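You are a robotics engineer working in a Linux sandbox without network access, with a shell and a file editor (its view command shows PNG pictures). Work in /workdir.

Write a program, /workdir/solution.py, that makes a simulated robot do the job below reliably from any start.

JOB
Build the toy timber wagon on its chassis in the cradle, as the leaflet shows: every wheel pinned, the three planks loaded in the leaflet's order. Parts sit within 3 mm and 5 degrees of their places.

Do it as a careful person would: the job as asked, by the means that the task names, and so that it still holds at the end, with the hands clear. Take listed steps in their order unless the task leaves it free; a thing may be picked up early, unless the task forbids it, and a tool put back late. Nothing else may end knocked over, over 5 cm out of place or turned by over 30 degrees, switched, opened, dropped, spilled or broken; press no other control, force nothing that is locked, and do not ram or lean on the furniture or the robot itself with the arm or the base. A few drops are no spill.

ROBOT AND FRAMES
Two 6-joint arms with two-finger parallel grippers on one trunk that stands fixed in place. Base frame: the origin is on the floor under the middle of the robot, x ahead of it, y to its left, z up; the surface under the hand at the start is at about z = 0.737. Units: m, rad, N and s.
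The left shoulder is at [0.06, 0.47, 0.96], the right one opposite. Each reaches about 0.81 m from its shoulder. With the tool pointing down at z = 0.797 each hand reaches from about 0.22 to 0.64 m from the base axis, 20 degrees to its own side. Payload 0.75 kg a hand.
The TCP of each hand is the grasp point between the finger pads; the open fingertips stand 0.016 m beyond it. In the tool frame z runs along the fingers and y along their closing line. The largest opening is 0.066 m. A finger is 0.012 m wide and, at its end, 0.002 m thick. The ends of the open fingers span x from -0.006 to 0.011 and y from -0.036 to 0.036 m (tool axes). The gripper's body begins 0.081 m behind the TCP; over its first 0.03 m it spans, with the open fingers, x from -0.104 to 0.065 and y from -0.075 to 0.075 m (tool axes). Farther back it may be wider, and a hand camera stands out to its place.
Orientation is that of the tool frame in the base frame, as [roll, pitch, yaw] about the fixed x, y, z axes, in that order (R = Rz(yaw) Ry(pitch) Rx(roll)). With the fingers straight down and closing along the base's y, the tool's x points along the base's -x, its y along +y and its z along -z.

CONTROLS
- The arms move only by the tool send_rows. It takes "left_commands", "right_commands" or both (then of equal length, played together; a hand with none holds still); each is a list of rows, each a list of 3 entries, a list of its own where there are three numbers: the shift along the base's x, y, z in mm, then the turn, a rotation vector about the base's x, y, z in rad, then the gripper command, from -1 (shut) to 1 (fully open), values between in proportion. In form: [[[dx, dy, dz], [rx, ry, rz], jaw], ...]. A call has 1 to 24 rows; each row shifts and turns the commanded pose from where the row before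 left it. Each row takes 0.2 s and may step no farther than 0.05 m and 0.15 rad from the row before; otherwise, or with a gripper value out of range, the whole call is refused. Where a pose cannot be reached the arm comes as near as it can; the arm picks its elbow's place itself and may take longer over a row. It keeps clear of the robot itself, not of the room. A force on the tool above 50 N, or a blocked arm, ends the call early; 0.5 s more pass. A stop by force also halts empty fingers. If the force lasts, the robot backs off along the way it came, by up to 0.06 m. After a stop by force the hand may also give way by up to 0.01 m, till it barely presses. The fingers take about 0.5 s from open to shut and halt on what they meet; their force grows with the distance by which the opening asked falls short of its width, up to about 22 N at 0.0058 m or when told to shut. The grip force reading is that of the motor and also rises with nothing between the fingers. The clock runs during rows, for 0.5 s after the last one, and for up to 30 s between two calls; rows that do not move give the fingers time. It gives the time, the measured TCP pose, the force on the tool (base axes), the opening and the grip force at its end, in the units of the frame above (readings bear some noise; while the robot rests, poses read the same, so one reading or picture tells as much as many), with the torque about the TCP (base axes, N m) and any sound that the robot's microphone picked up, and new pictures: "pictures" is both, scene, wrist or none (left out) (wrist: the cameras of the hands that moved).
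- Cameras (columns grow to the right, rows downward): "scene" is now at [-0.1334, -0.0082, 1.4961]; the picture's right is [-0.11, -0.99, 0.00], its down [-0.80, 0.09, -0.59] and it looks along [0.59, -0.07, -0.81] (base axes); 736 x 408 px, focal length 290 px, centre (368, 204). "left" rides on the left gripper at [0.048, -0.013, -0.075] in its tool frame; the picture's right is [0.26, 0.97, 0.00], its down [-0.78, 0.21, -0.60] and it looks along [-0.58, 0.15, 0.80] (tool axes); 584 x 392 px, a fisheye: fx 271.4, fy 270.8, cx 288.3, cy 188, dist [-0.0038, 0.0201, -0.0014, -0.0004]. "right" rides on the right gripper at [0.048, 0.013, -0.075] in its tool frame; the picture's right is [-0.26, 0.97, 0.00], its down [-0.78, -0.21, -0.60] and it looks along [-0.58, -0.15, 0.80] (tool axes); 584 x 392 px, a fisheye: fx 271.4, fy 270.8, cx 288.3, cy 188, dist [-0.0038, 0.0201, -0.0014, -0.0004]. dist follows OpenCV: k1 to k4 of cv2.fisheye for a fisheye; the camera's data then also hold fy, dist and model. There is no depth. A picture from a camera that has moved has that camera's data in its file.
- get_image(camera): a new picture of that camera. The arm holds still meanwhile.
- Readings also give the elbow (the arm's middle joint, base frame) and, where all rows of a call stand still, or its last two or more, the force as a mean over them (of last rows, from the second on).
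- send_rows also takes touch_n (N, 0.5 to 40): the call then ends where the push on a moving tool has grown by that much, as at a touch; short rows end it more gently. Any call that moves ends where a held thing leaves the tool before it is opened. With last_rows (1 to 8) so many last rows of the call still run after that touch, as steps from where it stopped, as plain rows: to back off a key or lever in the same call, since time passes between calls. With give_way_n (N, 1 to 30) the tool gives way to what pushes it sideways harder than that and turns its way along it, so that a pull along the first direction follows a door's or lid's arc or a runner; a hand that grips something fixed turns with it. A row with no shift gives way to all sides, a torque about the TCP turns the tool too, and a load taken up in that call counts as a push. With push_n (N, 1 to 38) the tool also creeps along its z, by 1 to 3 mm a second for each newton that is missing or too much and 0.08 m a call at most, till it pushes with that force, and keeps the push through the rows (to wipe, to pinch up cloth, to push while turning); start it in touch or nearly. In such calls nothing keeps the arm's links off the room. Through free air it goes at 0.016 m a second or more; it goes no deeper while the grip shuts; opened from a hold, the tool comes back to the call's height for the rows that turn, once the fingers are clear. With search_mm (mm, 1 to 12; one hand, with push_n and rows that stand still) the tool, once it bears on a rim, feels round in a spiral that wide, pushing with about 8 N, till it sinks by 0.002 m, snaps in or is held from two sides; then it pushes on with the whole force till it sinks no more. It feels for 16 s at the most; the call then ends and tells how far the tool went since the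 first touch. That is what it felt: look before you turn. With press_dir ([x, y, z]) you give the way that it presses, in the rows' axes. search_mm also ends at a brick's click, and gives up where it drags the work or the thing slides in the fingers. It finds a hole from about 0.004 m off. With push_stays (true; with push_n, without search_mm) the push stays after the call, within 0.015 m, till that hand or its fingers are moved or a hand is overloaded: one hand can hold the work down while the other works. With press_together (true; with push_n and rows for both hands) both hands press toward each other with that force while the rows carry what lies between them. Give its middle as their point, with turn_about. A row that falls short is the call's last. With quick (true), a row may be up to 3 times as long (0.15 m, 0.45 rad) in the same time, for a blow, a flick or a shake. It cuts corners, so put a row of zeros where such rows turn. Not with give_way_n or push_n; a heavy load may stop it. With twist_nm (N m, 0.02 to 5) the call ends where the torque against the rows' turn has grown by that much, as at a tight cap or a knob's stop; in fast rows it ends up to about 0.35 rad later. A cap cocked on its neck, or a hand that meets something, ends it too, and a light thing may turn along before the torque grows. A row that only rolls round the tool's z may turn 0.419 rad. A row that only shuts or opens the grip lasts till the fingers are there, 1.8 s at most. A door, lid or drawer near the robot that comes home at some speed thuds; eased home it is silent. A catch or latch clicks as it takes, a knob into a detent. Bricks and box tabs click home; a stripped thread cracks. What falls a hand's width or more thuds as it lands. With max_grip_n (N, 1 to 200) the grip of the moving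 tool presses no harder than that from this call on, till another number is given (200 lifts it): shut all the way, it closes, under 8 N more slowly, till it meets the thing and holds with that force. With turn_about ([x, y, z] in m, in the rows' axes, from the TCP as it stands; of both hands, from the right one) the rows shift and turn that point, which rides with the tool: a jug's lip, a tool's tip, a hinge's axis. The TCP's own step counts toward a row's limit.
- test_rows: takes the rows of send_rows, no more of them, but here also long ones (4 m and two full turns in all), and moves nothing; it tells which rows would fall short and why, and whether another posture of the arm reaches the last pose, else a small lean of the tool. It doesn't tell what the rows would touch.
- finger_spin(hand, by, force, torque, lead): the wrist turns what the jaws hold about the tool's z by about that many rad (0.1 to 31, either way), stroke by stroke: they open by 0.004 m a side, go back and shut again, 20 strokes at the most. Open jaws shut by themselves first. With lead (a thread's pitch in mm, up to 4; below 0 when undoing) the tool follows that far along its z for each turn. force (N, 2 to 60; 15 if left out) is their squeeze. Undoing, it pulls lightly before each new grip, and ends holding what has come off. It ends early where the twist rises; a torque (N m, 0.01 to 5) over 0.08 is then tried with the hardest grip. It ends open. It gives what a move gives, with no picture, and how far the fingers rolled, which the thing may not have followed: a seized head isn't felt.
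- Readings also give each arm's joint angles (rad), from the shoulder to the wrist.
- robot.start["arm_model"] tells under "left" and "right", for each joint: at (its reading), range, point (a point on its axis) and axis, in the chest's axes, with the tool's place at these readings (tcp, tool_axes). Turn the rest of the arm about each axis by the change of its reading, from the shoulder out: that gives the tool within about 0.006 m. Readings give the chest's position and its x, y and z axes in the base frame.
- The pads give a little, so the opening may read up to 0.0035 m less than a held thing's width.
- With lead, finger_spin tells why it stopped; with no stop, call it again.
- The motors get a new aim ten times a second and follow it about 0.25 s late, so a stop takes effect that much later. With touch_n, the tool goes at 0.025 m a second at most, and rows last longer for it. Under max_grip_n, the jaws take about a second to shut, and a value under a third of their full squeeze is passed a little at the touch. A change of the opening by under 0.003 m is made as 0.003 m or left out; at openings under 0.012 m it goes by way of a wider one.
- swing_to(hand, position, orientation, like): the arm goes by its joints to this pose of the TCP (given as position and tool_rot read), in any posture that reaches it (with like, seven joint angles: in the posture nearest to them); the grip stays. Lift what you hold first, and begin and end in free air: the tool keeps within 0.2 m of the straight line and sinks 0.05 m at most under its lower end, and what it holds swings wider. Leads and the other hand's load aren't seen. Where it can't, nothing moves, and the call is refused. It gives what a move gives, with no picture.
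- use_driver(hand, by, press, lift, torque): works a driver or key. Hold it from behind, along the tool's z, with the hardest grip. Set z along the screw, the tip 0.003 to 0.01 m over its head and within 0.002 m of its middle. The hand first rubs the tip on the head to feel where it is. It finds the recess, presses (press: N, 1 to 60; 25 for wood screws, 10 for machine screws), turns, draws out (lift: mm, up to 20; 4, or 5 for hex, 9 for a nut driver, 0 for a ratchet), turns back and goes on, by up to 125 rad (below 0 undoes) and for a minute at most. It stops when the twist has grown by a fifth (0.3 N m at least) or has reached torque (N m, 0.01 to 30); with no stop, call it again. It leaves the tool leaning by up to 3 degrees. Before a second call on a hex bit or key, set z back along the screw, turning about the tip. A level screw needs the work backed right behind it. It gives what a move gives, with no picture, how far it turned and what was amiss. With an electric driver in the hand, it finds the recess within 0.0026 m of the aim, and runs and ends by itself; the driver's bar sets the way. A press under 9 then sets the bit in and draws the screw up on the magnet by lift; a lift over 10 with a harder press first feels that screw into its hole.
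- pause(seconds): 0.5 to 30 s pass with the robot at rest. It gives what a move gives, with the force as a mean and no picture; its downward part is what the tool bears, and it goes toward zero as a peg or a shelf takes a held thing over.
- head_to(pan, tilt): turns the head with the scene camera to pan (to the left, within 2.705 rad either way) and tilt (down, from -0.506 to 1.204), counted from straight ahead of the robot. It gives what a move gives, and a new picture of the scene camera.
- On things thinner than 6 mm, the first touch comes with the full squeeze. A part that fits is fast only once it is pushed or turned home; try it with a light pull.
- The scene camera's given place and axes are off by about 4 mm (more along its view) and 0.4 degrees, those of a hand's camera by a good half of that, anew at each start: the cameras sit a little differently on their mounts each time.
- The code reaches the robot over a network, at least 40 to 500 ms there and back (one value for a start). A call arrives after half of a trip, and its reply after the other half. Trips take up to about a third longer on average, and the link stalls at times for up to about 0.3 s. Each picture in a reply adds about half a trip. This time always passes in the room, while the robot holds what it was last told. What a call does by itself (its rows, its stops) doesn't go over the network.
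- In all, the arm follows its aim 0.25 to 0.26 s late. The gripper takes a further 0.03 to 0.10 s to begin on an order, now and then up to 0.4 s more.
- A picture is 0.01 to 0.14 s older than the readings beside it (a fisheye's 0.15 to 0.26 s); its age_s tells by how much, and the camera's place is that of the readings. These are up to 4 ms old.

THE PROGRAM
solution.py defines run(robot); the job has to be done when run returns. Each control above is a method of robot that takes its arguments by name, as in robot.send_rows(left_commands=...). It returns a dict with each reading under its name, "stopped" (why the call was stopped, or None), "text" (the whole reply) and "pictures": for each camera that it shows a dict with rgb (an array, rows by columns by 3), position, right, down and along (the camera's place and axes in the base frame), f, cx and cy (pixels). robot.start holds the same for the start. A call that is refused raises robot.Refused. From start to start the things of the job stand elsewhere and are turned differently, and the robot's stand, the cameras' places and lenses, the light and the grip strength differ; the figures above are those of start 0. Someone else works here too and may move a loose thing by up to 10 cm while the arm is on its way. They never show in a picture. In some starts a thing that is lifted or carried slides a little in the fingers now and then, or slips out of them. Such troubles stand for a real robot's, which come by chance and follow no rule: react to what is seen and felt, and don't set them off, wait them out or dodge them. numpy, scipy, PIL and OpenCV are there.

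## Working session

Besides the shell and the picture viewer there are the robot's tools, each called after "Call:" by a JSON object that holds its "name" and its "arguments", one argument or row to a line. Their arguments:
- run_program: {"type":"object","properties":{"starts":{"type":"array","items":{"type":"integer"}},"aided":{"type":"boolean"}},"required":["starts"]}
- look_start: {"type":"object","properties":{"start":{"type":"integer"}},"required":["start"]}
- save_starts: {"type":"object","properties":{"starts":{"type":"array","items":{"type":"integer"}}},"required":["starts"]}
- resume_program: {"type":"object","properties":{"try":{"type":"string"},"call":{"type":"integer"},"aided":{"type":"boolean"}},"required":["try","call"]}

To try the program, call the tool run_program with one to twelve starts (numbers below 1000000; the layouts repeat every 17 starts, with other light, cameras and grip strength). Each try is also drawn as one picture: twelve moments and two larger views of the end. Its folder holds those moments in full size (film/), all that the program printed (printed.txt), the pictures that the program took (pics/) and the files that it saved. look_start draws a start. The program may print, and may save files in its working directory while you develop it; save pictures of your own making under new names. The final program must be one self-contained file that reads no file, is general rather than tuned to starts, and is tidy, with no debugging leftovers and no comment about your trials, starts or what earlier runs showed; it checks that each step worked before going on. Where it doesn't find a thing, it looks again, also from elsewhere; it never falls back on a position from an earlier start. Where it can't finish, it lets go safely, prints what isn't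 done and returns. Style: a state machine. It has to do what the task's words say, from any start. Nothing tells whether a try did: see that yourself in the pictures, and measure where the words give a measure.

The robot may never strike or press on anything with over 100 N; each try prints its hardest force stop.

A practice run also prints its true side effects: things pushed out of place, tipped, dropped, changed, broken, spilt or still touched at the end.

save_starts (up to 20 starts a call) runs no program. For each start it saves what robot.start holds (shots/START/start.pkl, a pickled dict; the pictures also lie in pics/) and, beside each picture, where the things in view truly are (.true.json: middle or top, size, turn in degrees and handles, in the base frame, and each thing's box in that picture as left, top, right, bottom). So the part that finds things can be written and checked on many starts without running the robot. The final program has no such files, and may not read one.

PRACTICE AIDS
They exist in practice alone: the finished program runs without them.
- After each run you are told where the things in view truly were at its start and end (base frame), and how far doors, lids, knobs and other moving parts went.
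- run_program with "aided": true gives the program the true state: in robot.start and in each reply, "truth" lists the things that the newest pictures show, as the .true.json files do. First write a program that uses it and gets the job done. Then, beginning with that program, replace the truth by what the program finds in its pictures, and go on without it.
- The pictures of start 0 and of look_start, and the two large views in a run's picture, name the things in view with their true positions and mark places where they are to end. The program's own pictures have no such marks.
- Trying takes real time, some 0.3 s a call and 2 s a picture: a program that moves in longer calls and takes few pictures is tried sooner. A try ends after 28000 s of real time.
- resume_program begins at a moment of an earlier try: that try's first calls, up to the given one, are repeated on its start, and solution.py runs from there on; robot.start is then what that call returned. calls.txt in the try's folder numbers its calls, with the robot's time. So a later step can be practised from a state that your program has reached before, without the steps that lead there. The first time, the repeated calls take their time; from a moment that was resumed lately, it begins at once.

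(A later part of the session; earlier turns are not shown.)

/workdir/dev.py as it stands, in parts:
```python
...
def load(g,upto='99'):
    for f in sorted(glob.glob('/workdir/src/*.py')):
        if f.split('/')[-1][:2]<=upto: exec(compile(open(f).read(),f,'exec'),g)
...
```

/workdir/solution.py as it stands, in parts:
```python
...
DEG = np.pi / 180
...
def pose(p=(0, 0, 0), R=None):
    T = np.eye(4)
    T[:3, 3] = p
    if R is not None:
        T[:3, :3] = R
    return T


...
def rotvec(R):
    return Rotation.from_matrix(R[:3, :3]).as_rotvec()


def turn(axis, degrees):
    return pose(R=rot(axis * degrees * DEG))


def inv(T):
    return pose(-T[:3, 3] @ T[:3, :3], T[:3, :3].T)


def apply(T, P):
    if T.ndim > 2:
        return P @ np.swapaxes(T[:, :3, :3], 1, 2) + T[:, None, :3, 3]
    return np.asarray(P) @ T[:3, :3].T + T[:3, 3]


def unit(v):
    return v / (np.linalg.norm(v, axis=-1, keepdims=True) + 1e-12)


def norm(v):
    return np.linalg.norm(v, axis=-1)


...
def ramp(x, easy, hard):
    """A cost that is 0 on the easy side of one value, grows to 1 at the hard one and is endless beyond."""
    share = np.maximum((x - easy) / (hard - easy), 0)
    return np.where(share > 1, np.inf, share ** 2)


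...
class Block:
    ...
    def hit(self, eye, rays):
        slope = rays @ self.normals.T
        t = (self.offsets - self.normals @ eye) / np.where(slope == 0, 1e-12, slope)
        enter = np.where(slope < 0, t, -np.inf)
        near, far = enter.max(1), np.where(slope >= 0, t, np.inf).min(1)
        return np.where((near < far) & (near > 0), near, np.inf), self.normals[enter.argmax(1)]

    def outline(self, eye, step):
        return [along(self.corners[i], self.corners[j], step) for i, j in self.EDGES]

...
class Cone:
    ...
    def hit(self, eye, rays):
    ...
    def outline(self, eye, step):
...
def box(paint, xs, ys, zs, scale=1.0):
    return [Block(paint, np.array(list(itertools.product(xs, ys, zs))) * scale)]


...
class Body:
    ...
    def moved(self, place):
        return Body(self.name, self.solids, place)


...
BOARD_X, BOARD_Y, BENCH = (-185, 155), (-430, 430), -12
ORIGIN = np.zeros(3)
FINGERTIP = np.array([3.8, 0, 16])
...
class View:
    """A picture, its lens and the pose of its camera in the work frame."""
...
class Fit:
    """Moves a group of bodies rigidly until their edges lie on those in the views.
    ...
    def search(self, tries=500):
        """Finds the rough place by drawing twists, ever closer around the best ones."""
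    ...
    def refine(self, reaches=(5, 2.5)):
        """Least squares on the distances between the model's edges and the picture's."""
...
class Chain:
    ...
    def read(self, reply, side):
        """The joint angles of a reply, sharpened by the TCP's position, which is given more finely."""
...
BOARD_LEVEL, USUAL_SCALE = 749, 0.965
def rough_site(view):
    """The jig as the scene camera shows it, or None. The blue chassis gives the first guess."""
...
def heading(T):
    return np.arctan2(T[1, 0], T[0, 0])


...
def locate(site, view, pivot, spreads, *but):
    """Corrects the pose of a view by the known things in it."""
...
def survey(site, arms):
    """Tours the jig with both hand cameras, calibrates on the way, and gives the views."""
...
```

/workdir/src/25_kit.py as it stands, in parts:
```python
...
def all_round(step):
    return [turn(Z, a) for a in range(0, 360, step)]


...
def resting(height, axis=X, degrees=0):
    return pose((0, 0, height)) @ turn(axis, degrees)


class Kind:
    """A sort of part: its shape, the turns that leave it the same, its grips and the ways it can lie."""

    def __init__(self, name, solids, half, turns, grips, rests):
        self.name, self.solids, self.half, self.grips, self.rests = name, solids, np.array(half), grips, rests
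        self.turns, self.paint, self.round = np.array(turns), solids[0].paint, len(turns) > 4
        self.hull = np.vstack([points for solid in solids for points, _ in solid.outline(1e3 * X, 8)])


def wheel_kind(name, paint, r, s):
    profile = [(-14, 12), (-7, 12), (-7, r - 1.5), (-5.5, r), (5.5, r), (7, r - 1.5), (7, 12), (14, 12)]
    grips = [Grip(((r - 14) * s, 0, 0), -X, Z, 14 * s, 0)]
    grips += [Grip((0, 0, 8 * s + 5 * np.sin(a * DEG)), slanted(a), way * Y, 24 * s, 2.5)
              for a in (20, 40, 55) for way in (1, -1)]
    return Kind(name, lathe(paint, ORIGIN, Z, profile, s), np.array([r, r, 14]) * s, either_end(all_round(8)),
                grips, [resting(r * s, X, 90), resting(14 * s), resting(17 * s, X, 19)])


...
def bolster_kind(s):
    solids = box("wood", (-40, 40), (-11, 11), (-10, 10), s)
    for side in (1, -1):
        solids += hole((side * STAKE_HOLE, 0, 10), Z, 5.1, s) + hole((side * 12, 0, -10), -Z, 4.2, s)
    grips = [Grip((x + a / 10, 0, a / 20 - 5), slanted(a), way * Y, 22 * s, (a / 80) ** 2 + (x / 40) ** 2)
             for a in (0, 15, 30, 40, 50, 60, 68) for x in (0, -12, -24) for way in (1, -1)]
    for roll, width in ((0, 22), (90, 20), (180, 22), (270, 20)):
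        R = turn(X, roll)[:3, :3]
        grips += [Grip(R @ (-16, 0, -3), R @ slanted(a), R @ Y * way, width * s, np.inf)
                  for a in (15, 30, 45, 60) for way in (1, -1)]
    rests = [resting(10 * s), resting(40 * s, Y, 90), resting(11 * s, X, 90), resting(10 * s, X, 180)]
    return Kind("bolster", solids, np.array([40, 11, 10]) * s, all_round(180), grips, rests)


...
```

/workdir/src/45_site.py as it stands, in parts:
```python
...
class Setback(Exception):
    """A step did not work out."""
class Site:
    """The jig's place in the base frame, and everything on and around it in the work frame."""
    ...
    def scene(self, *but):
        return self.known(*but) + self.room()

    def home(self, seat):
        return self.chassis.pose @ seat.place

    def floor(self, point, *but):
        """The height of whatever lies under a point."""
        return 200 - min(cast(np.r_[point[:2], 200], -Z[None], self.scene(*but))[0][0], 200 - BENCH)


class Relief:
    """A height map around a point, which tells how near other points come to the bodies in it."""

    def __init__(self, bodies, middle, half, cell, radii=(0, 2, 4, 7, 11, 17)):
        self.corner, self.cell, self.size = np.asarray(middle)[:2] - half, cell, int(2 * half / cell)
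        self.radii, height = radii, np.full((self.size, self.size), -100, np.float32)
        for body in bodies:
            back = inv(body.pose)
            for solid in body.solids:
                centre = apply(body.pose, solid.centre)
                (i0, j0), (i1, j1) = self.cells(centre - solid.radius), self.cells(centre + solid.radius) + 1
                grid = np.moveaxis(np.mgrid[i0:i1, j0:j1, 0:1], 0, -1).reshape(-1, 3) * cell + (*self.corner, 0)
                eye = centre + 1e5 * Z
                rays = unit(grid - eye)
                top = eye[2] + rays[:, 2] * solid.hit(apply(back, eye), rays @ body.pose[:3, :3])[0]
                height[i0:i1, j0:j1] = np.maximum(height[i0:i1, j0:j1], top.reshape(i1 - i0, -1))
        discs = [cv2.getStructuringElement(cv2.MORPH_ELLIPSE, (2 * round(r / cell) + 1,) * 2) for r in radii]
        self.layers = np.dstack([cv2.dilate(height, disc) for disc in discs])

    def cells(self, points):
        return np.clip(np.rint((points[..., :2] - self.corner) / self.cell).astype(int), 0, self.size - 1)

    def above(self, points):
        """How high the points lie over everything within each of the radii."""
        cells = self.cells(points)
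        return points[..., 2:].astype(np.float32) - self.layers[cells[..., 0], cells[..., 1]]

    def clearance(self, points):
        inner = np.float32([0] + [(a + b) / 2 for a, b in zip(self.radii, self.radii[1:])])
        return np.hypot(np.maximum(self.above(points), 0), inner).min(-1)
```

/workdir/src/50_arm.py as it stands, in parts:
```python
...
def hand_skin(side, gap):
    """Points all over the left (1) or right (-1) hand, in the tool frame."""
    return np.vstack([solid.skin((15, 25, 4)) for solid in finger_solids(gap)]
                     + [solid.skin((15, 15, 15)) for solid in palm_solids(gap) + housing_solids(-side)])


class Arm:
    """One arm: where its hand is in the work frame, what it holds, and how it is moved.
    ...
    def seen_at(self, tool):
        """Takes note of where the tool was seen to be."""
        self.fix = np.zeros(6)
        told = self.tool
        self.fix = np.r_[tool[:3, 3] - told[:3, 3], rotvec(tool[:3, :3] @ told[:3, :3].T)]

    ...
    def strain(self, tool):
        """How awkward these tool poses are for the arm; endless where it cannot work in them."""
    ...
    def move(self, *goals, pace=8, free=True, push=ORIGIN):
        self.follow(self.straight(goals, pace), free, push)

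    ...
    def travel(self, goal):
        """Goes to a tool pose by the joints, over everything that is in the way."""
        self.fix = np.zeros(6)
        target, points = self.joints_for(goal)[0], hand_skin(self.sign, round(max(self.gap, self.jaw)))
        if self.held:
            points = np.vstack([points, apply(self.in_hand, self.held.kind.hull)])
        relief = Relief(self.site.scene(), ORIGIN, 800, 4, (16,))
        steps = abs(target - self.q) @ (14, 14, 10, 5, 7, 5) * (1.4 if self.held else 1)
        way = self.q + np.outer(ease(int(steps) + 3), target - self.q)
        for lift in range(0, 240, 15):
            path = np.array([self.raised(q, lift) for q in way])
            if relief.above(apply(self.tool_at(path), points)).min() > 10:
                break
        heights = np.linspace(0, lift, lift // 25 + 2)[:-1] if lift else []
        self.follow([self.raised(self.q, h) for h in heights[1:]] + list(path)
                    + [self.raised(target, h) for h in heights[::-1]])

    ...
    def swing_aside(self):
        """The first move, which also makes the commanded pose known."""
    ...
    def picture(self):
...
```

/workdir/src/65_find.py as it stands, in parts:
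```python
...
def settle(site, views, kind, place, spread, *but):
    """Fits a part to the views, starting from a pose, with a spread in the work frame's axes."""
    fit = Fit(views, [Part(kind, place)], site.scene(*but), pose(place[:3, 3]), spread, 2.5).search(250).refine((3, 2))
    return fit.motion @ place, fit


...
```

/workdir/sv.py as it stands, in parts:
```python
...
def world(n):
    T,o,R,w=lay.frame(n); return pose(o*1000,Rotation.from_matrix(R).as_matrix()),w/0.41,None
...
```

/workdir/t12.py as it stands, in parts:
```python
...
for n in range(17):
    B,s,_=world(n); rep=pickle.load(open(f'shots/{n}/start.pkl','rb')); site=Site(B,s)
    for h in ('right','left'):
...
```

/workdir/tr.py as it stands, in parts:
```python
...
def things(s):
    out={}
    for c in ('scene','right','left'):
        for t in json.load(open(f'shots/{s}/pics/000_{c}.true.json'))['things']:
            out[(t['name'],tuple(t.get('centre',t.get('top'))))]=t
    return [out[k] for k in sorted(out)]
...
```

```bash
cd /workdir && python3 - <<'E'
p='src/45_site.py'; s=open(p).read()
a=s.index('class Relief')
s=s[:a]+'''class Relief:
    """A height map of the workplace, which tells how near points come to the bodies in it."""
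    CORNER, SPAN = np.array([-520, -660]), np.array([860, 1320])

    def __init__(self, bodies, cell=1, radii=(0, 1, 2, 3, 5, 8, 12, 17)):
        self.cell, self.size = cell, self.SPAN // cell
        height = np.full(self.size, -100, np.float32)
        for body in bodies:
            for solid in body.solids:
                eye = apply(body.pose, solid.centre) + 1e5 * Z
                start = apply(inv(body.pose), eye)
                rim = self.cells(apply(body.pose, np.vstack([points for points, _ in solid.outline(start, 3)])))
                (i0, j0), (i1, j1) = rim.min(0), rim.max(0) + 1
                grid = np.moveaxis(np.mgrid[i0:i1, j0:j1, 0:1], 0, -1).reshape(-1, 3) * cell + (*self.CORNER, 0)
                rays = unit(grid - eye)
                top = eye[2] + rays[:, 2] * solid.hit(start, rays @ body.pose[:3, :3])[0]
                height[i0:i1, j0:j1] = np.maximum(height[i0:i1, j0:j1], top.reshape(i1 - i0, -1))
        layers = [height]
        for more in np.diff((0,) + radii) // cell:
            layers.append(cv2.dilate(layers[-1], cv2.getStructuringElement(cv2.MORPH_ELLIPSE, (2 * more + 1,) * 2)))
        self.layers, self.beside = np.dstack(layers[1:]), np.float32(np.add(radii, (0,) + radii[:-1]) / 2)

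    def cells(self, points):
        return np.clip(np.rint((points[..., :2] - self.CORNER) / self.cell).astype(int), 0, self.size - 1)

    def above(self, points):
        """How high the points lie over everything within each of the radii."""
        cells = self.cells(points)
        return points[..., 2:].astype(np.float32) - self.layers[cells[..., 0], cells[..., 1]]

    def clearance(self, points):
        return np.sqrt((np.maximum(self.above(points), 0) ** 2 + self.beside ** 2).min(-1))
'''
s=s.replace('''    def home(self, seat):''','''    def wagon(self):
        return [self.chassis] + [part for part in self.parts if part.seat and part.pose is not None]

    def loose(self, kind=None):
        return [part for part in self.parts if not part.seat and kind in (None, part.kind)]

    def home(self, seat):''')
open(p,'w').write(s)
p='src/50_arm.py'; s=open(p).read()
s=s.replace("Relief(self.site.scene(), ORIGIN, 800, 4, (16,))","Relief(self.site.scene(), 4, (16,))")
open(p,'w').write(s)
E
cat > src/70_plan.py <<'E'


# ---------------------------------------------------------------- choosing how to hold a part

class Hold:
    """An arm's grip on a part at some place, with the opening that the fingers have room for there."""

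    def __init__(self, cost=np.inf, arm=None, grip=None, place=None, opening=None):
        self.cost, self.arm, self.grip, self.place, self.opening = cost, arm, grip, place, opening


def cheapest(holds):
    return min(holds, key=lambda hold: hold.cost, default=Hold())


def crowding(relief, arm, tools, opening):
    """The cost of how near the open hand comes to other things. The fingertips may touch the ground."""
    points = hand_skin(arm.sign, round(opening))
    behind = FINGERTIP[2] - points[:, 2]
    room = relief.clearance(apply(tools, points) + np.outer(np.maximum(3.5 - behind / 8, 0), Z))
    return 3 * ramp((room / (1.5 + 0.045 * behind)).min(1), 2.2, 0.3)


def best_hold(arm, kind, grip, place, relief):
    """The best of the part's turns for holding it at a place with a grip."""
    places, best = place @ kind.turns, Hold()
    places = places[(places @ grip.pose)[:, 2, 2] < -0.2]
    cost = arm.strain(places @ grip.pose) + 4 * (places @ grip.pose)[:, 2, 1] ** 2
    places, cost = places[cost < np.inf], cost[cost < np.inf]
    for play, extra in ((13, 0), (9, 0.3), (5, 0.9)) if len(cost) else ():
        total = cost + extra + crowding(relief, arm, places @ grip.pose, grip.width + play)
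        best = cheapest([best, Hold(total.min(), arm, grip, places[total.argmin()], grip.width + play)])
        if best.cost < cost.min() + extra + 0.3:
            break
    return best


def lanes(site):
    """The room that the wheels which are still to be fitted need on their way onto the axles."""
    return [Body(seat.name, box("room", (-r - 4, r + 4), (-r, r), (-14, seat.depth + 27)), site.home(seat))
            for seat in site.seats if "wheel" in seat.name and not seat.part for r in seat.kind.half[:1]]


def free_spots(site, part):
    """The roomiest points on the board, one in each of some regions that both arms can reach."""
    relief = Relief(site.scene(part) + lanes(site), 4, (0,))
    room = cv2.distanceTransform(np.uint8(abs(relief.layers[..., 0]) < 1), cv2.DIST_L2, 5) * relief.cell
    spots = []
    for (x0, x1), (y0, y1) in itertools.product(((-150, -60), (-60, 90)), ((-170, -30), (-30, 170))):
        grid = np.mgrid[x0:x1:4, y0:y1:4, 0:1].reshape(3, -1).T
        free = room[tuple(relief.cells(grid).T)]
        spots.append((free.max(), grid[free.argmax()]))
    return [(free, spot) for free, spot in sorted(spots, key=first, reverse=True)[:3] if free > 18]


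class Planner:
    """Weighs the ways of getting one part to its seat, straight or by way of the board."""

    def __init__(self, site, arms, part, seats):
        self.site, self.arms, self.part, self.kind = site, arms, part, part.kind
        self.relief = Relief(site.scene(part))
        self.fitting = {(arm, grip): grip.cost + cheapest(self.hold(arm, grip, site.home(seat)) for seat in seats).cost
                        for arm in arms for grip in self.kind.grips if grip.cost < np.inf}

    def hold(self, arm, grip, place):
        return best_hold(arm, self.kind, grip, place, self.relief)

    def to_fit(self, place):
        """The best hold on the part at a place from which it can go straight into its seat."""
        holds = [self.hold(arm, grip, place) for (arm, grip), cost in self.fitting.items() if cost < np.inf]
        for hold in holds:
            hold.cost += self.fitting.get((hold.arm, hold.grip), 0)
        return cheapest(holds)

    @functools.cached_property
    def stages(self):
        """Places at which the part may be put down, each with the cost of going on from there."""
        stages = []
        for (free, spot), (number, rest) in itertools.product(free_spots(self.site, self.part), enumerate(self.kind.stands)):
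            for yaw in range(0, 360 if len(self.kind.turns) > 40 or abs(rest[2, 2]) < 0.9 else 180, 45):
                place = pose(spot) @ turn(Z, yaw) @ rest
                reach = norm(apply(place, self.kind.hull)[:, :2] - spot[:2]).max()
                cost = 3 * number + 2 * ramp(free - reach, 20, -12) + min(self.to_fit(place).cost, 12)
                if self.relief.above(apply(place, self.kind.hull))[:, -3].min() > -1:
                    stages.append((cost, place))
                if self.kind.round and abs(rest[2, 2]) > 0.9:
                    break
        return sorted(stages, key=first)[:12]

    def to_put_down(self, arm, grip):
        best = Hold()
        for onward, place in self.stages:
            if onward < best.cost:
                hold = self.hold(arm, grip, place)
                hold.cost += onward
                best = cheapest([best, hold])
        return best

    def to_shift(self):
        """The best hold on the part for putting it down at a better place."""
        holds = [self.hold(arm, grip, self.part.pose) for arm in self.arms for grip in self.kind.grips]
        best = Hold()
        for hold in sorted(holds, key=lambda hold: hold.cost):
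            if self.stages and hold.cost + self.stages[0][0] < best.cost:
                hold.cost += self.to_put_down(hold.arm, hold.grip).cost
                best = cheapest([best, hold])
        return best
E
cat > src/75_handle.py <<'E'


# ---------------------------------------------------------------- handling a part

def look(arm, *but):
    """Takes a picture with the hand's camera and learns from it where the hand is."""
    view = arm.picture()
    guess = view.pose
    for spreads in (((2.5, 0.7),), ((6, 2), (2.5, 0.7))):
        if locate(arm.site, view, arm.tool, spreads, *but).found > 0.5:
            break
        view.pose = guess
    arm.seen_at(view.pose @ inv(arm.mount))
    return view


def sight(arm, part, shift, twist):
    """Looks at a part that lies near the hand and corrects its pose."""
    view = look(arm, part)
    tilt = 1 if min(abs(abs(part.pose[2, 2]) - (0, 1))) < 0.004 else 5
    place, fit = settle(arm.site, [view], part.kind, part.pose, (shift, shift, 0.3 + 0.3 * tilt, tilt, tilt, twist), part)
    if fit.found < 0.45:
        part.pose = None
        raise Setback(f"the {part.name} is not where it was")
    part.pose = place


def watch(arm):
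    """Looks where the hand is, and how the part sits in it."""
    view, part = look(arm), arm.held
    bare = copy.copy(view)
    bare.riders = view.riders[:1]
    for slip in (2.5, 7):
        fit = Fit([bare], [part.moved(arm.tool @ arm.in_hand)], arm.site.scene(), arm.tool @ pose(FINGERTIP - 6 * Z),
                  (slip, 0.5, slip, 1, 3 * slip, 1), 2.5).search(250).refine((3, 2))
        if fit.found > 0.45:
            arm.in_hand = inv(arm.tool) @ fit.motion @ arm.tool @ arm.in_hand
            return view
    raise Setback(f"the {part.name} does not show in the fingers")


def watch_on_wagon(arm):
    """Like watch, but the hand's place is taken from the wagon alone."""
    view, wagon = watch(arm), arm.site.wagon()
    fit = Fit([view], wagon, arm.site.scene(*wagon), arm.tool, (1.5, 1.5, 1.5, 0.3, 0.3, 0.3), 3).refine((3, 2))
    arm.seen_at(inv(fit.motion) @ arm.tool)


def backed(tool, height):
    """The tool drawn upward in the plane of its pads."""
    return pose(unit(Z - tool[2, 1] * tool[:3, 1]) * height) @ tool


def pick_up(part, hold):
    arm, grip, part.pose = hold.arm, hold.grip, hold.place
    sunk = apply(part.pose, part.kind.hull)[:, 2].max() - apply(part.pose @ grip.pose, FINGERTIP)[2] + 3
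    arm.jaw = hold.opening
    arm.travel(pose(40 * Z) @ backed(part.pose @ grip.pose, sunk))
    sight(arm, part, 6, 12)
    for _ in range(3):
        arm.move(backed(part.pose @ grip.pose, sunk + 3))
        sight(arm, part, 2, 4)
        miss = (inv(arm.tool) @ backed(part.pose @ grip.pose, sunk + 3))[:3, 3]
        if abs(miss[1]) < 1.5 and norm(miss) < 4:
            break
    for _ in range(3):
        arm.move(part.pose @ grip.pose, pace=4, free=False)
        sight(arm, part, 1.5, 3)
        if norm((inv(arm.tool) @ part.pose @ grip.pose)[:3, 3]) < 1.5:
            break
    arm.grip(0)
    if not -5 < arm.gap - grip.width < 3:
        raise Setback(f"the fingers did not close on the {part.name}")
    arm.held, arm.in_hand, arm.width, part.pose = part, inv(grip.pose), grip.width, None
    arm.move(pose(25 * Z) @ arm.tool, pace=4, free=False)
    watch(arm)


def let_go(arm, opening):
    """Opens the fingers, draws them off the part, and looks where it has come to rest."""
    part = arm.held
    arm.held, part.pose = None, arm.tool @ arm.in_hand
    arm.grip(opening)
    arm.move(backed(arm.tool, 32), pace=4, free=False)
    return part


def put_down(hold):
    arm = hold.arm
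    arm.travel(pose(30 * Z) @ hold.place @ inv(arm.in_hand))
    for height in (6, -0.5):
        watch(arm)
        arm.move(pose(height * Z) @ hold.place @ inv(arm.in_hand), pace=4, free=height > 0)
    part = let_go(arm, hold.opening)
    part.pose = hold.place
    sight(arm, part, 5, 12)


class Fitting:
    """Guides the part in a hand into its seat."""

    def __init__(self, seat, hold):
        self.seat, self.arm, self.site, self.opening = seat, hold.arm, hold.arm.site, hold.opening
        self.turned = inv(self.site.home(seat)) @ hold.place

    def tool(self, height):
        return self.site.home(self.seat) @ pose(height * Z) @ self.turned @ inv(self.arm.in_hand)

    def offset(self):
        """How far the part's nose is beside the seat's axis, and how far it still has to go."""
        kind = self.seat.kind
        T = inv(self.site.home(self.seat)) @ self.arm.tool @ self.arm.in_hand @ inv(self.turned)
        noses = np.array([(k * 0.5 * kind.half[0] * (not kind.round), 0, -kind.half[2]) for k in (1, -1)])
        moves = apply(T, noses) - noses
        return norm(moves[:, :2]).max(), moves[:, 2].mean()

    def approach(self):
        self.arm.travel(pose(22 * Z) @ self.tool(self.seat.depth + 6))
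        watch_on_wagon(self.arm)

    def align(self):
        for attempt in range(6):
            self.arm.move(self.tool(self.seat.depth + 2.5), pace=4)
            watch_on_wagon(self.arm)
            if self.offset()[0] < 0.7 + 0.1 * attempt:
                break

    def enter(self):
        self.arm.move(self.tool(self.seat.depth - 7), pace=1.5, free=False)
        watch_on_wagon(self.arm)
        aside, height = self.offset()
        return aside < 2.5 and height < self.seat.depth - 3.5

    def drive_home(self):
        way = -self.site.home(self.seat)[:3, 2]
        for force in (2, 5, 9):
            self.arm.move(self.tool(0), pace=3, free=False, push=force * way)
            watch_on_wagon(self.arm)
            if self.offset()[1] < 1.2:
                return True
        return False

    def leave(self):
        part = let_go(self.arm, self.opening)
        sight(self.arm, part, 2, 3)
        part.seat, self.seat.part = self.seat, part
E
cat > src/90_main.py <<'E'


# ---------------------------------------------------------------- the state machine

class Builder:
    """Each state is a method that does one step, checks it, and returns the next state."""

    def __init__(self, robot):
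        self.robot, self.site = robot, Site(pose((500, 0, BOARD_LEVEL)), USUAL_SCALE)
        self.arms = [Arm(robot, side, self.site) for side in ("right", "left")]
        self.seat = self.part = self.hold = self.planner = self.fitting = None
        self.state = self.find_jig

    def run(self):
        while self.state:
            self.state = self.state()

    def find_jig(self):
        for arm in self.arms:
            arm.swing_aside()
        rough = rough_site(View(self.robot.get_image(camera="scene")["pictures"]["scene"]))
        self.site.__init__(rough.frame, rough.scale)
        return self.take_stock

    def take_stock(self):
        views = survey(self.site, self.arms)
        find_parts(self.site, views)
        return self.choose

    def in_the_way(self):
        """A loose part that lies where a wheel has to pass."""
        relief = Relief(lanes(self.site), 4, (0,))
        return next((part for part in self.site.loose() if part.pose is not None
                     and relief.above(apply(part.pose, part.kind.hull)).min() < 0), None)

    def choose(self):
        site = self.site
        empty = [seat for seat in site.seats if not seat.part]
        if not empty:
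            return None
        self.part, self.seat = self.in_the_way(), None
        if self.part:
            self.planner = Planner(site, self.arms, self.part, [s for s in empty if s.kind is self.part.kind])
            self.hold = self.planner.to_shift()
            return self.pick
        planners = [Planner(site, self.arms, part, empty[:1]) for part in site.loose(empty[0].kind) if part.pose is not None]
        plans = [(hold.cost, hold, planner, empty[0]) for planner in planners for hold in [planner.to_fit(planner.part.pose)]]
        if min(plans, key=first)[0] > 3 + min(planners[0].fitting.values()):
            plans += [(hold.cost + 2, hold, planner, None) for planner in planners for hold in [planner.to_shift()]]
        cost, self.hold, self.planner, self.seat = min(plans, key=first)
        if cost == np.inf:
            raise Setback(f"no way was found to fit the {empty[0].name}")
        self.part = self.planner.part
        return self.pick

    def pick(self):
        for arm in self.arms:
            if arm is not self.hold.arm:
                arm.rest()
        pick_up(self.part, self.hold)
        return self.carry if self.seat else self.put_aside

    def present_grip(self):
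        grip = copy.copy(self.hold.grip)
        grip.pose = inv(self.hold.arm.in_hand)
        return grip

    def put_aside(self):
        put_down(self.planner.to_put_down(self.hold.arm, self.present_grip()))
        return self.choose

    def carry(self):
        hold = self.planner.hold(self.hold.arm, self.present_grip(), self.site.home(self.seat))
        if hold.cost == np.inf:
            return self.put_aside
        self.fitting = Fitting(self.seat, hold)
        self.fitting.approach()
        return self.insert

    def insert(self):
        for _ in range(5):
            self.fitting.align()
            if self.fitting.enter():
                self.fitting.drive_home()
                return self.release
        raise Setback(f"the {self.seat.name} does not go in")

    def release(self):
        self.fitting.leave()
        return self.choose


def run(robot):
    Builder(robot).run()
E
python3 - <<'E'
p='/workdir/src/25_kit.py'; s=open(p).read()
s=s.replace('''"""A sort of part: its shape, the turns that leave it the same, its grips and the ways it can lie."""

    def __init__(self, name, solids, half, turns, grips, rests):
''','''"""A sort of part: its shape, the turns that leave it the same, its grips and the ways it can lie.

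    It may be put down in the first few of those ways.
    """

    def __init__(self, name, solids, half, turns, grips, rests, few=1):
        self.stands = rests[:few]
''')
s=s.replace("[resting(r * s, X, 90), resting(14 * s), resting(17 * s, X, 19)]","[resting(14 * s), resting(r * s, X, 90), resting(17 * s, X, 19)]")
s=s.replace("all_round(180), grips, rests)","all_round(180), grips, rests, 2)")
open(p,'w').write(s)
E
cat > exp/hooks.py <<'E'


# ======== dev hooks
import pickle, os, time, traceback, io, types
np.set_printoptions(precision=1,suppress=True,linewidth=200)
LOG=[]; G=globals(); OUT=open('dev.txt','w') if __name__!='dev' else None
def say(*a):
    if OUT: print(REC.n if REC else '',*a,file=OUT,flush=True)
    else: print(*a)
REC=None
class Rec:
    def __init__(s,r): s.r=r; s.start=r.start; s.Refused=r.Refused; s.n=0; s.clock=0; s.truth=r.start.get('truth'); s.pics={}; s.all=list(s.truth or [])
    def __getattr__(s,name):
        def f(**kw):
            rep=getattr(s.r,name)(**kw); s.n+=1; s.clock=rep.get('clock',s.clock)
            if rep.get('pictures'):
                s.truth=rep.get('truth'); s.all+=s.truth or []
            extra=[l for l in rep.get('text','').split('\n') if not l.startswith(('left','right','chest','head','clock','stops so far')) and l.strip()]
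            if extra and name!='get_image': say('   !!',extra,{k:v for k,v in rep.items() if not k.startswith(('left','right','chest','head','clock','text','pict','truth'))})
            return rep
        return f
class Pk(pickle.Pickler):
    def persistent_id(s,o):
        if isinstance(o,Rec): return 'REC'
        if isinstance(o,type) and G.get(o.__name__) is o and o.__module__==Site.__module__: return o.__name__
class Up(pickle.Unpickler):
    def persistent_load(s,i): return G[i]
def dumps(o): b=io.BytesIO(); Pk(b).dump(o); return b.getvalue()
def loads(b): return Up(io.BytesIO(b)).load()
def wrap(owner,name,after=None,before=None):
    get,put=(owner.__getitem__,owner.__setitem__) if isinstance(owner,dict) else (lambda n:getattr(owner,n),lambda n,v:setattr(owner,n,v))
    f=get(name)
    @functools.wraps(f)
    def g(*a,**k):
        b=before(*a,**k) if before else None
        r=f(*a,**k)
        if after: after(r,b,*a,**k)
        return r
    put(name,g)
def tw(T): return np.r_[T[:3,3],rotvec(T)/DEG]
def true_of(site,part,place):
    c=apply(place,(0,0,-10*site.scale*(part.name=='linchpin')))
    T=[(apply(inv(site.frame),np.array(t['centre'])*1000),t) for t in REC.truth or [] if 'centre' in t and all(w in t['name'] for w in part.name.split())]
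    if not T: return ''
    p,t=min(T,key=lambda x:norm(x[0]-c)); return 'true-seen %s tilt %s'%(p-c,t['tilt'])
FITS=[]
def hook():
    wrap(Fit,'refine',lambda r,b,s,*a:FITS.append('%.2f/%d'%(s.found,s.count)))
    def pic(v,b,arm):
        FITS.clear(); v.n=REC.n
        LOG.append(dict(n=REC.n,side=arm.side,view=types.SimpleNamespace(pose=v.pose),gap=arm.gap,mount=arm.mount,q=arm.q,frame=arm.site.frame,scale=arm.site.scale,truth=REC.truth,live=v,arm=arm)); snap(True)
    def snap(new=False):
        if new and len(LOG)>1 and 'live' in LOG[-2]: LOG[-2]['pose']=LOG[-2].pop('live').pose; LOG[-2].pop('arm')
        l=LOG[-1]; arm=l['arm']; site=arm.site
        l.update(pose=l['live'].pose,tool=arm.tool,parts=[p.pose for p in site.parts],chassis=site.chassis.pose,held=site.parts.index(arm.held) if arm.held else None,in_hand=arm.in_hand)
    wrap(Arm,'picture',pic)
    wrap(G,'sight',lambda r,b,arm,part,*a:(snap(),say('   sight',*FITS,'fix',arm.fix[:3],'d',tw(part.pose@inv(b))[3:],(part.pose-b)[:3,3],'rel',(inv(arm.tool)@part.pose@B.hold.grip.pose)[:3,3] if B.hold else '','F',arm.force,true_of(arm.site,part,part.pose))),lambda arm,part,*a:part.pose)
    wrap(G,'watch',lambda r,b,arm:(snap(),say('   watch',*FITS,'fix',arm.fix[:3],'inhand',tw(pose(6*Z-FINGERTIP)@arm.in_hand@B.hold.grip.pose@pose(FINGERTIP-6*Z)),'gap %.1f'%arm.gap,'F',arm.force)))
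    def off(r,b,f):
        snap(); T=inv(f.site.home(f.seat))@f.arm.tool@f.arm.in_hand@inv(f.turned); n=pose(-f.seat.kind.half[2]*Z); say('      off',tw(inv(n)@T@n),'depth %.1f'%f.seat.depth,FITS[-1])
    wrap(Fitting,'offset',off)
def dump():
    L=[{k:v for k,v in l.items() if k not in('live','arm','view')} for l in LOG]; pickle.dump(L,open('log.pkl','wb'))
def truth_parts(site,views,fresh=False):
    T=[]
    for t in REC.all[::-1]:
        if 'centre' not in t: continue
        t['p']=apply(inv(site.frame),np.array(t['centre'])*1000)
        if not any(u['name']==t['name'] and norm(u['p']-t['p'])<5 for u in T): T.append(t)
    s=site.scale
    for part in site.parts:
        if part.pose is not None: continue
        for t in T:
            if part.name not in t['name'] or t.get('used'): continue
            t['used']=1; p=t['p']; yaw=t['yaw']-heading(site.frame)/DEG; z=site.floor(p)
            if 'bols' in t['name']: C=[pose((*p[:2],z+10*s))@turn(Z,yaw)]
            else: C=[pose((*p[:2],z+5.45*s if t['tilt']==90 else p[2]))@turn(Z,yaw+d)@turn(Y,t['tilt'])@pose((0,0,10*s)) for d in (90,-90)]
            P,f=max((settle(site,views,part.kind,P,(1.5,1.5,.3,1,1,3)) for P in C),key=lambda x:x[1].found)
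            say('truth',part.name,P[:3,3],'%.2f'%f.found); part.pose=P; break
def run(robot):
    global REC,B
    REC=Rec(robot); hook(); os.makedirs('ck',exist_ok=True)
    if robot.start.get('clock',0)>1:
        B,REC.n,name=loads(open(RESUME,'rb').read()); B.state=getattr(B,name); REC.n0=REC.n
        if 'patch' in G: patch(B)
    else: B=Builder(REC)
    def state(name):
        def before(b,*a):
            say('==',name,'clock %d cpu %d'%(REC.clock,time.process_time()))
            if name in ('pick',):
                h=b.hold; say('  ',b.part.name,b.part.pose[:3,3],'->',b.seat and b.seat.name,h.arm.side,'cost %.2f'%h.cost,'grip',b.part.kind.grips.index(h.grip),'open %.0f'%h.opening,'toolz',(h.place@h.grip.pose)[:3,2]*10)
            if name in CKS:
                c=copy.copy(b); c.planner=c.fitting=c.state=None
                for k in ('views',): setattr(c,k,[])
                open('ck%04d.pkl'%REC.n,'wb').write(dumps((c,REC.n,name))); dump()
            if 'STOP' in G and STOP(b,name): raise SystemExit
        return before
    for name in STATES:
        if hasattr(Builder,name): wrap(Builder,name,before=state(name))
    B.state=getattr(B,B.state.__name__)
    try: B.run()
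    except SystemExit: pass
    except Exception: say(traceback.format_exc()); print(traceback.format_exc()[-700:])
    finally:
        dump(); print('seated',sum(bool(s.part) for s in B.site.seats),'calls',REC.n,'clock',round(REC.clock),'cpu',round(time.process_time()))
STATES='find_jig take_stock choose pick put_aside carry insert release draw_near put_back search recover inspect'.split()
CKS=('choose',)
E
cat > mk.sh <<'E'
#!/bin/bash
# mk.sh [extra python lines...] : dev build
cd /workdir; cat src/*.py exp/hooks.py > solution.py; for l in "$@"; do echo "$l" >> solution.py; done; python3 -c "compile(open('solution.py').read(),'s','exec')"
E
chmod +x mk.sh
cat > t13.py <<'E'
from sv import *
import sys
for n in map(int,sys.argv[1:]):
    B,s,_=world(n); rep=pickle.load(open(f'shots/{n}/start.pkl','rb'))
    class R: start=rep
    b=Builder(R); site=b.site; site.__init__(B,s)
    for t in things(n):
        p=apply(inv(B),np.array(t['centre'])*1000); yaw=t['yaw']-heading(B)/DEG
        if 'bols' in t['name']: P=pose((*p[:2],10*s))@turn(Z,yaw)
        elif 'linch' in t['name']: P=pose((*p[:2],5.45*s+(BENCH*s if p[2]<0 else 0)) if t['tilt']==90 else p)@turn(Z,yaw-90)@turn(Y,t['tilt'])@pose((0,0,10*s))
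        else: continue
        next(q for q in site.parts if q.pose is None and q.name in t['name']).pose=P
    if 1: site.frame=pose((470,10,B[2,3]),B[:3,:3])
    print('=====',n)
    for k in range(30):
        t=time.time()
        try:
            if b.choose() is None: break
        except (Setback,ValueError) as e:
            print(e); seat=next(q for q in site.seats if not q.part); p=site.loose(seat.kind)[0]; p.pose=site.home(seat); p.seat=seat; seat.part=p; continue
        h=b.hold
        if h.cost==np.inf: print('stuck',b.part.name); break
        h2=b.planner.hold(h.arm,h.grip,site.home(b.seat)) if b.seat else b.planner.to_put_down(h.arm,h.grip)
        print('%-14s'%b.part.name,b.part.pose[:2,3].round(),'->',b.seat.name if b.seat else (h2.place[:3,3].round(),h2.place[:3,2].round(1)),h.arm.side,'%.2f %.2f'%(h.cost,h2.cost),'g',b.part.kind.grips.index(h.grip),'play %d %d'%(h.opening-h.grip.width,h2.opening-h.grip.width),(h.place@h.grip.pose)[:3,2].round(1),(h2.place@h.grip.pose)[:3,2].round(1),'%.1fs'%(time.time()-t))
        b.part.pose=h2.place
        if b.seat: b.part.seat=b.seat; b.seat.part=b.part
E
python3 t13.py 4 6
```

```text
===== 4
small wheel    [ -99. -203.] -> front right wheel right 0.68 0.66 g 0 play 13 9 [-0.6 -0.  -0.8] [ 0.9 -0.  -0.5] 0.8s
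small wheel    [-99. 203.] -> front left wheel left 0.99 0.99 g 0 play 13 5 [-0.3 -0.  -1. ] [ 0.8 -0.  -0.6] 0.4s
large wheel    [   0. -203.] -> rear right wheel right 0.06 0.05 g 0 play 13 13 [-0.4 -0.  -0.9] [ 0.6 -0.  -0.8] 0.7s
large wheel    [  0. 203.] -> rear left wheel left 0.03 0.03 g 0 play 13 13 [-0. -0. -1.] [ 0.6  0.  -0.8] 0.3s
linchpin       [  61. -156.] -> rear right linchpin right 1.42 0.06 g 5 play 9 13 [ 0.3 -0.4 -0.9] [-0.3  0.8 -0.5] 1.4s
linchpin       [-106. -391.] -> (array([-114., -118.,    5.]), array([ 0.7, -0.7,  0. ])) right 0.27 0.22 g 20 play 13 13 [-0.2  0.5 -0.9] [ 0.4 -0.4 -0.9] 2.9s
linchpin       [-114. -118.] -> front right linchpin right 0.20 0.05 g 3 play 13 13 [-0.5  0.5 -0.8] [-0.4  0.7 -0.6] 1.2s
linchpin       [  48. -255.] -> (array([-114., -118.,    5.]), array([-1.,  0.,  0.])) right 0.54 0.12 g 27 play 13 13 [-0.5  0.1 -0.9] [-0.  0. -1.] 1.3s
linchpin       [-114. -118.] -> rear left linchpin left 0.12 0.07 g 4 play 13 13 [ 0.6 -0.  -0.8] [ 0.3 -0.8 -0.6] 0.7s
linchpin       [-118. -363.] -> (array([-114., -118.,    5.]), array([-1.,  0.,  0.])) right 3.62 0.71 g 20 play 5 13 [-0.4  0.4 -0.9] [-0.5  0.  -0.9] 0.7s
linchpin       [-114. -118.] -> front left linchpin left 0.14 0.08 g 4 play 13 13 [ 0.6 -0.  -0.8] [-0.  -0.8 -0.6] 0.4s
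bolster        [-171.   20.] -> rear bolster right 1.13 0.56 g 14 play 13 13 [-0.1  0.5 -0.9] [ 0.   0.5 -0.9] 0.7s
bolster        [-138.   60.] -> front bolster left 0.09 0.02 g 6 play 13 13 [-0.  -0.3 -1. ] [-0.  -0.3 -1. ] 0.3s
stake          [-114. -336.] -> rear left stake right 0.32 0.12 g 7 play 13 13 [-0.2 -0.7 -0.7] [ 0.6  0.4 -0.7] 1.3s
stake          [  20. -336.] -> rear right stake right 0.12 0.00 g 2 play 13 13 [-0.1  0.5 -0.9] [ 0.2  0.4 -0.9] 1.0s
stake          [ -25. -336.] -> front left stake right 0.13 0.00 g 2 play 13 13 [ 0.5 -0.2 -0.9] [ 0.2  0.5 -0.9] 0.7s
stake          [ -69. -336.] -> front right stake right 0.07 0.00 g 1 play 13 13 [ 0.2 -0.1 -1. ] [ 0.1  0.2 -1. ] 0.4s
dark plank     [-49. 286.] -> dark plank left 0.75 0.56 g 9 play 13 13 [-0.3  0.  -1. ] [ 0.3  0.  -1. ] 0.4s
pale plank     [-49. 364.] -> pale plank left 0.47 0.11 g 13 play 13 13 [-0.5  0.  -0.9] [ 0.5  0.  -0.9] 0.3s
no way was found to fit the reddish plank
===== 6
linchpin       [ -67. -132.] -> (array([-130.,  -46.,    5.]), array([-0.7,  0.7,  0. ])) right 0.20 0.16 g 27 play 13 13 [-0. -0. -1.] [-0.1 -0.1 -1. ] 1.2s
bolster        [-64. 132.] -> (array([-130.,   50.,   10.]), array([0., 0., 1.])) left 0.21 0.18 g 7 play 13 13 [-0.2 -0.1 -1. ] [-0.2  0.2 -1. ] 1.2s
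small wheel    [ -96. -198.] -> front right wheel right 0.71 0.70 g 0 play 13 9 [-0.4 -0.  -0.9] [ 0.9 -0.  -0.5] 0.7s
small wheel    [-96. 198.] -> front left wheel left 0.60 0.59 g 0 play 13 9 [-0.4 -0.  -0.9] [ 0.9 -0.  -0.5] 0.3s
large wheel    [   0. -198.] -> rear right wheel right 0.04 0.03 g 0 play 13 13 [-0.2 -0.  -1. ] [ 0.6 -0.  -0.8] 0.6s
large wheel    [  0. 198.] -> rear left wheel left 0.04 0.03 g 0 play 13 13 [-0.3 -0.  -1. ] [ 0.5  0.  -0.9] 0.3s
linchpin       [-130.  -46.] -> rear right linchpin right 0.16 0.07 g 4 play 13 13 [ 0.4 -0.4 -0.8] [ 0.1  0.8 -0.6] 1.4s
linchpin       [-170.  -79.] -> front right linchpin right 0.45 0.35 g 4 play 13 13 [-0.4  0.4 -0.8] [ 0.   0.8 -0.6] 1.1s
linchpin       [ 121. -138.] -> (array([-98., 114.,   5.]), array([0.7, 0.7, 0. ])) right 0.23 0.21 g 19 play 13 13 [ 0.3  0.4 -0.9] [ 0.4  0.4 -0.9] 1.5s
linchpin       [-98. 114.] -> rear left linchpin left 0.21 0.06 g 3 play 13 13 [-0.5 -0.5 -0.8] [-0.1 -0.8 -0.6] 0.6s
linchpin       [-125. -360.] -> (array([-98., 114.,   5.]), array([-1.,  0.,  0.])) right 2.97 1.45 g 10 play 9 9 [ 0.5  0.3 -0.8] [ 0.6  0.1 -0.8] 0.8s
linchpin       [-98. 114.] -> front left linchpin left 0.17 0.07 g 4 play 13 13 [ 0.6 -0.  -0.8] [-0.  -0.8 -0.6] 0.4s
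bolster        [-130.   50.] -> rear bolster left 0.90 0.07 g 25 play 13 13 [ 0.5 -0.5 -0.6] [-0.  -0.8 -0.6] 0.6s
bolster        [-117. -108.] -> front bolster right 0.13 0.07 g 6 play 13 13 [ 0.3  0.  -1. ] [ 0.   0.3 -1. ] 0.3s
stake          [-111. -328.] -> rear left stake right 0.33 0.08 g 9 play 13 13 [ 0.7 -0.5 -0.4] [ 0.3  0.9 -0.4] 1.2s
stake          [ -68. -328.] -> rear right stake right 0.30 0.08 g 8 play 13 13 [-0.3  0.8 -0.6] [ 0.3  0.8 -0.6] 1.0s
stake          [  19. -328.] -> front left stake right 0.09 0.00 g 2 play 13 13 [ 0.2  0.4 -0.9] [ 0.3  0.4 -0.9] 0.7s
stake          [ -24. -328.] -> front right stake right 0.02 0.00 g 1 play 13 13 [ 0.3 -0.1 -1. ] [ 0.2  0.2 -1. ] 0.3s
dark plank     [-48. 280.] -> dark plank left 1.05 0.86 g 13 play 13 13 [-0.5  0.  -0.9] [ 0.5  0.  -0.9] 0.3s
pale plank     [-48. 355.] -> pale plank left 0.39 0.21 g 13 play 13 13 [-0.5  0.  -0.9] [ 0.5  0.  -0.9] 0.3s
reddish plank  [103. 260.] -> reddish plank left 0.44 0.07 g 19 play 13 13 [-0.  -0.6 -0.8] [ 0.6  0.  -0.8] 0.3s
```

```bash
cd /workdir && ./mk.sh "find_parts=truth_parts"
```

```text
(no output)
```

Call:
{"name": "run_program", "arguments": {
  "starts": [6,4],
  "aided": true
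}}

```text
start 6: the program ran to its end; ended at 377 s after 140 calls; force stops 0; side effects: wagon wheel1 is still touched; picture: runs/010_start6/film.png
truly, at the start (base frame, m): small wheel middle [0.373, 0.23, 0.781], turned 6.0 degrees; linchpin middle [0.618, -0.09, 0.758], turned 150.0 degrees; small wheel middle [0.413, -0.163, 0.781], turned 6.0 degrees; linchpin middle [0.321, -0.047, 0.758], turned 50.0 degrees; large wheel middle [0.469, 0.24, 0.789], turned 6.0 degrees; linchpin middle [0.41, -0.323, 0.758], turned -62.0 degrees; large wheel middle [0.509, -0.154, 0.789], turned 6.0 degrees; linchpin middle [0.444, -0.09, 0.758], turned -59.0 degrees; wagon bolster middle [0.412, 0.168, 0.762], turned 36.0 degrees; wagon bolster middle [0.383, -0.076, 0.762], turned 6.0 degrees; wagon stake middle [0.412, -0.294, 0.792], turned -84.0 degrees; wagon stake middle [0.455, -0.29, 0.792], turned -84.0 degrees; wagon stake middle [0.498, -0.286, 0.792], turned -84.0 degrees; wagon stake middle [0.541, -0.281, 0.792], turned -84.0 degrees; dark toy plank middle [0.413, 0.316, 0.766], turned -84.0 degrees; pale toy plank middle [0.405, 0.391, 0.766], turned -84.0 degrees
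truly, at the end (base frame, m): small wheel middle [0.457, -0.015, 0.783], turned 6.0 degrees; linchpin middle [0.621, -0.092, 0.758], turned 150.0 degrees; small wheel middle [0.434, 0.128, 0.852], turned 8.0 degrees; linchpin middle [0.323, -0.045, 0.758], turned 50.0 degrees; large wheel middle [0.469, 0.24, 0.789], turned 6.0 degrees; large wheel middle [0.508, -0.154, 0.789], turned 6.0 degrees; linchpin middle [0.373, -0.013, 0.758], turned -85.0 degrees; wagon bolster middle [0.355, 0.08, 0.762], turned -84.0 degrees; wagon bolster middle [0.383, -0.076, 0.762], turned 6.0 degrees; wagon stake middle [0.411, -0.294, 0.792], turned -84.0 degrees; wagon stake middle [0.454, -0.29, 0.792], turned -84.0 degrees; wagon stake middle [0.498, -0.286, 0.792], turned -84.0 degrees; wagon stake middle [0.541, -0.281, 0.792], turned -84.0 degrees; dark toy plank middle [0.412, 0.316, 0.766], turned -84.0 degrees; pale toy plank middle [0.405, 0.391, 0.766], turned -84.0 degrees; reddish toy plank middle [0.565, 0.312, 0.766], turned 6.0 degrees
y", line 1476, in run
    self.state = self.state()
                 ~~~~~~~~~~^^
  File "solution.py", line 1590, in g
    r=f(*a,**k)
  File "solution.py", line 1542, in insert
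    self.fitting.align()
    ~~~~~~~~~~~~~~~~~~^^
  File "solution.py", line 1437, in align
    self.arm.move(self.tool(self.seat.depth + 2.5), pace=4)
    ~~~~~~~~~~~~~^^^^^^^^^^^^^^^^^^^^^^^^^^^^^^^^^^^^^^^^^^
  File "solution.py", line 898, in move
    self.follow(self.straight(goals, pace), free, push)
                ~~~~~~~~~~~~~^^^^^^^^^^^^^
  File "solution.py", line 894, in straight
    raise Setback(f"the {self.side} arm cannot go straight there")
<run_path>.Setback: the right arm cannot go straight there

seated 1 calls 140 clock 376 cpu 23

start 4: the program ran to its end; ended at 210 s after 120 calls; force stops 0; side effects: wagon wheel1 is still touched; picture: runs/010_start4/film.png
truly, at the start (base frame, m): small wheel middle [0.406, 0.127, 0.773], turned -14.0 degrees; linchpin middle [0.26, -0.458, 0.749], turned -171.0 degrees; small wheel middle [0.31, -0.266, 0.773], turned -14.0 degrees; linchpin middle [0.435, -0.361, 0.749], turned 150.0 degrees; large wheel middle [0.502, 0.104, 0.781], turned -14.0 degrees; linchpin middle [0.478, -0.269, 0.749], turned -170.0 degrees; large wheel middle [0.406, -0.29, 0.781], turned -14.0 degrees; linchpin middle [0.261, -0.424, 0.749], turned -130.0 degrees; wagon bolster middle [0.334, -0.002, 0.753], turned -104.0 degrees; wagon bolster middle [0.293, -0.033, 0.753], turned 84.0 degrees; wagon stake middle [0.264, -0.392, 0.784], turned -104.0 degrees; wagon stake middle [0.307, -0.403, 0.784], turned -104.0 degrees; wagon stake middle [0.35, -0.414, 0.784], turned -104.0 degrees; wagon stake middle [0.393, -0.424, 0.784], turned -104.0 degrees; dark toy plank middle [0.474, 0.197, 0.757], turned -104.0 degrees; pale toy plank middle [0.493, 0.272, 0.757], turned -104.0 degrees
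truly, at the end (base frame, m): small wheel middle [0.406, 0.128, 0.773], turned -14.0 degrees; small wheel middle [0.386, -0.18, 0.775], turned -17.0 degrees; large wheel middle [0.502, 0.104, 0.781], turned -14.0 degrees; linchpin middle [0.482, -0.268, 0.749], turned -170.0 degrees; large wheel middle [0.406, -0.29, 0.781], turned -14.0 degrees; wagon bolster middle [0.334, -0.002, 0.753], turned -104.0 degrees; wagon bolster middle [0.293, -0.033, 0.753], turned 84.0 degrees; wagon stake middle [0.264, -0.392, 0.784], turned -104.0 degrees; wagon stake middle [0.307, -0.403, 0.784], turned -104.0 degrees; wagon stake middle [0.35, -0.414, 0.784], turned -104.0 degrees; wagon stake middle [0.393, -0.424, 0.784], turned -104.0 degrees; dark toy plank middle [0.474, 0.197, 0.757], turned -104.0 degrees; pale toy plank middle [0.493, 0.272, 0.757], turned -104.0 degrees; reddish toy plank middle [0.62, 0.141, 0.757], turned -14.0 degrees; wagon jig board middle [0.44, -0.089, 0.768], turned -104.0 degrees; wagon chassis middle [0.469, -0.096, 0.792], turned -104.0 degrees
Traceback (most recent call last):
  File "solution.py", line 1655, in run
    try: B.run()
         ~~~~~^^
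  File "solution.py", line 1476, in run
    self.state = self.state()
                 ~~~~~~~~~~^^
  File "solution.py", line 1590, in g
    r=f(*a,**k)
  File "solution.py", line 1546, in insert
    raise Setback(f"the {self.seat.name} does not go in")
<run_path>.Setback: the front right wheel does not go in

seated 0 calls 120 clock 210 cpu 20
```

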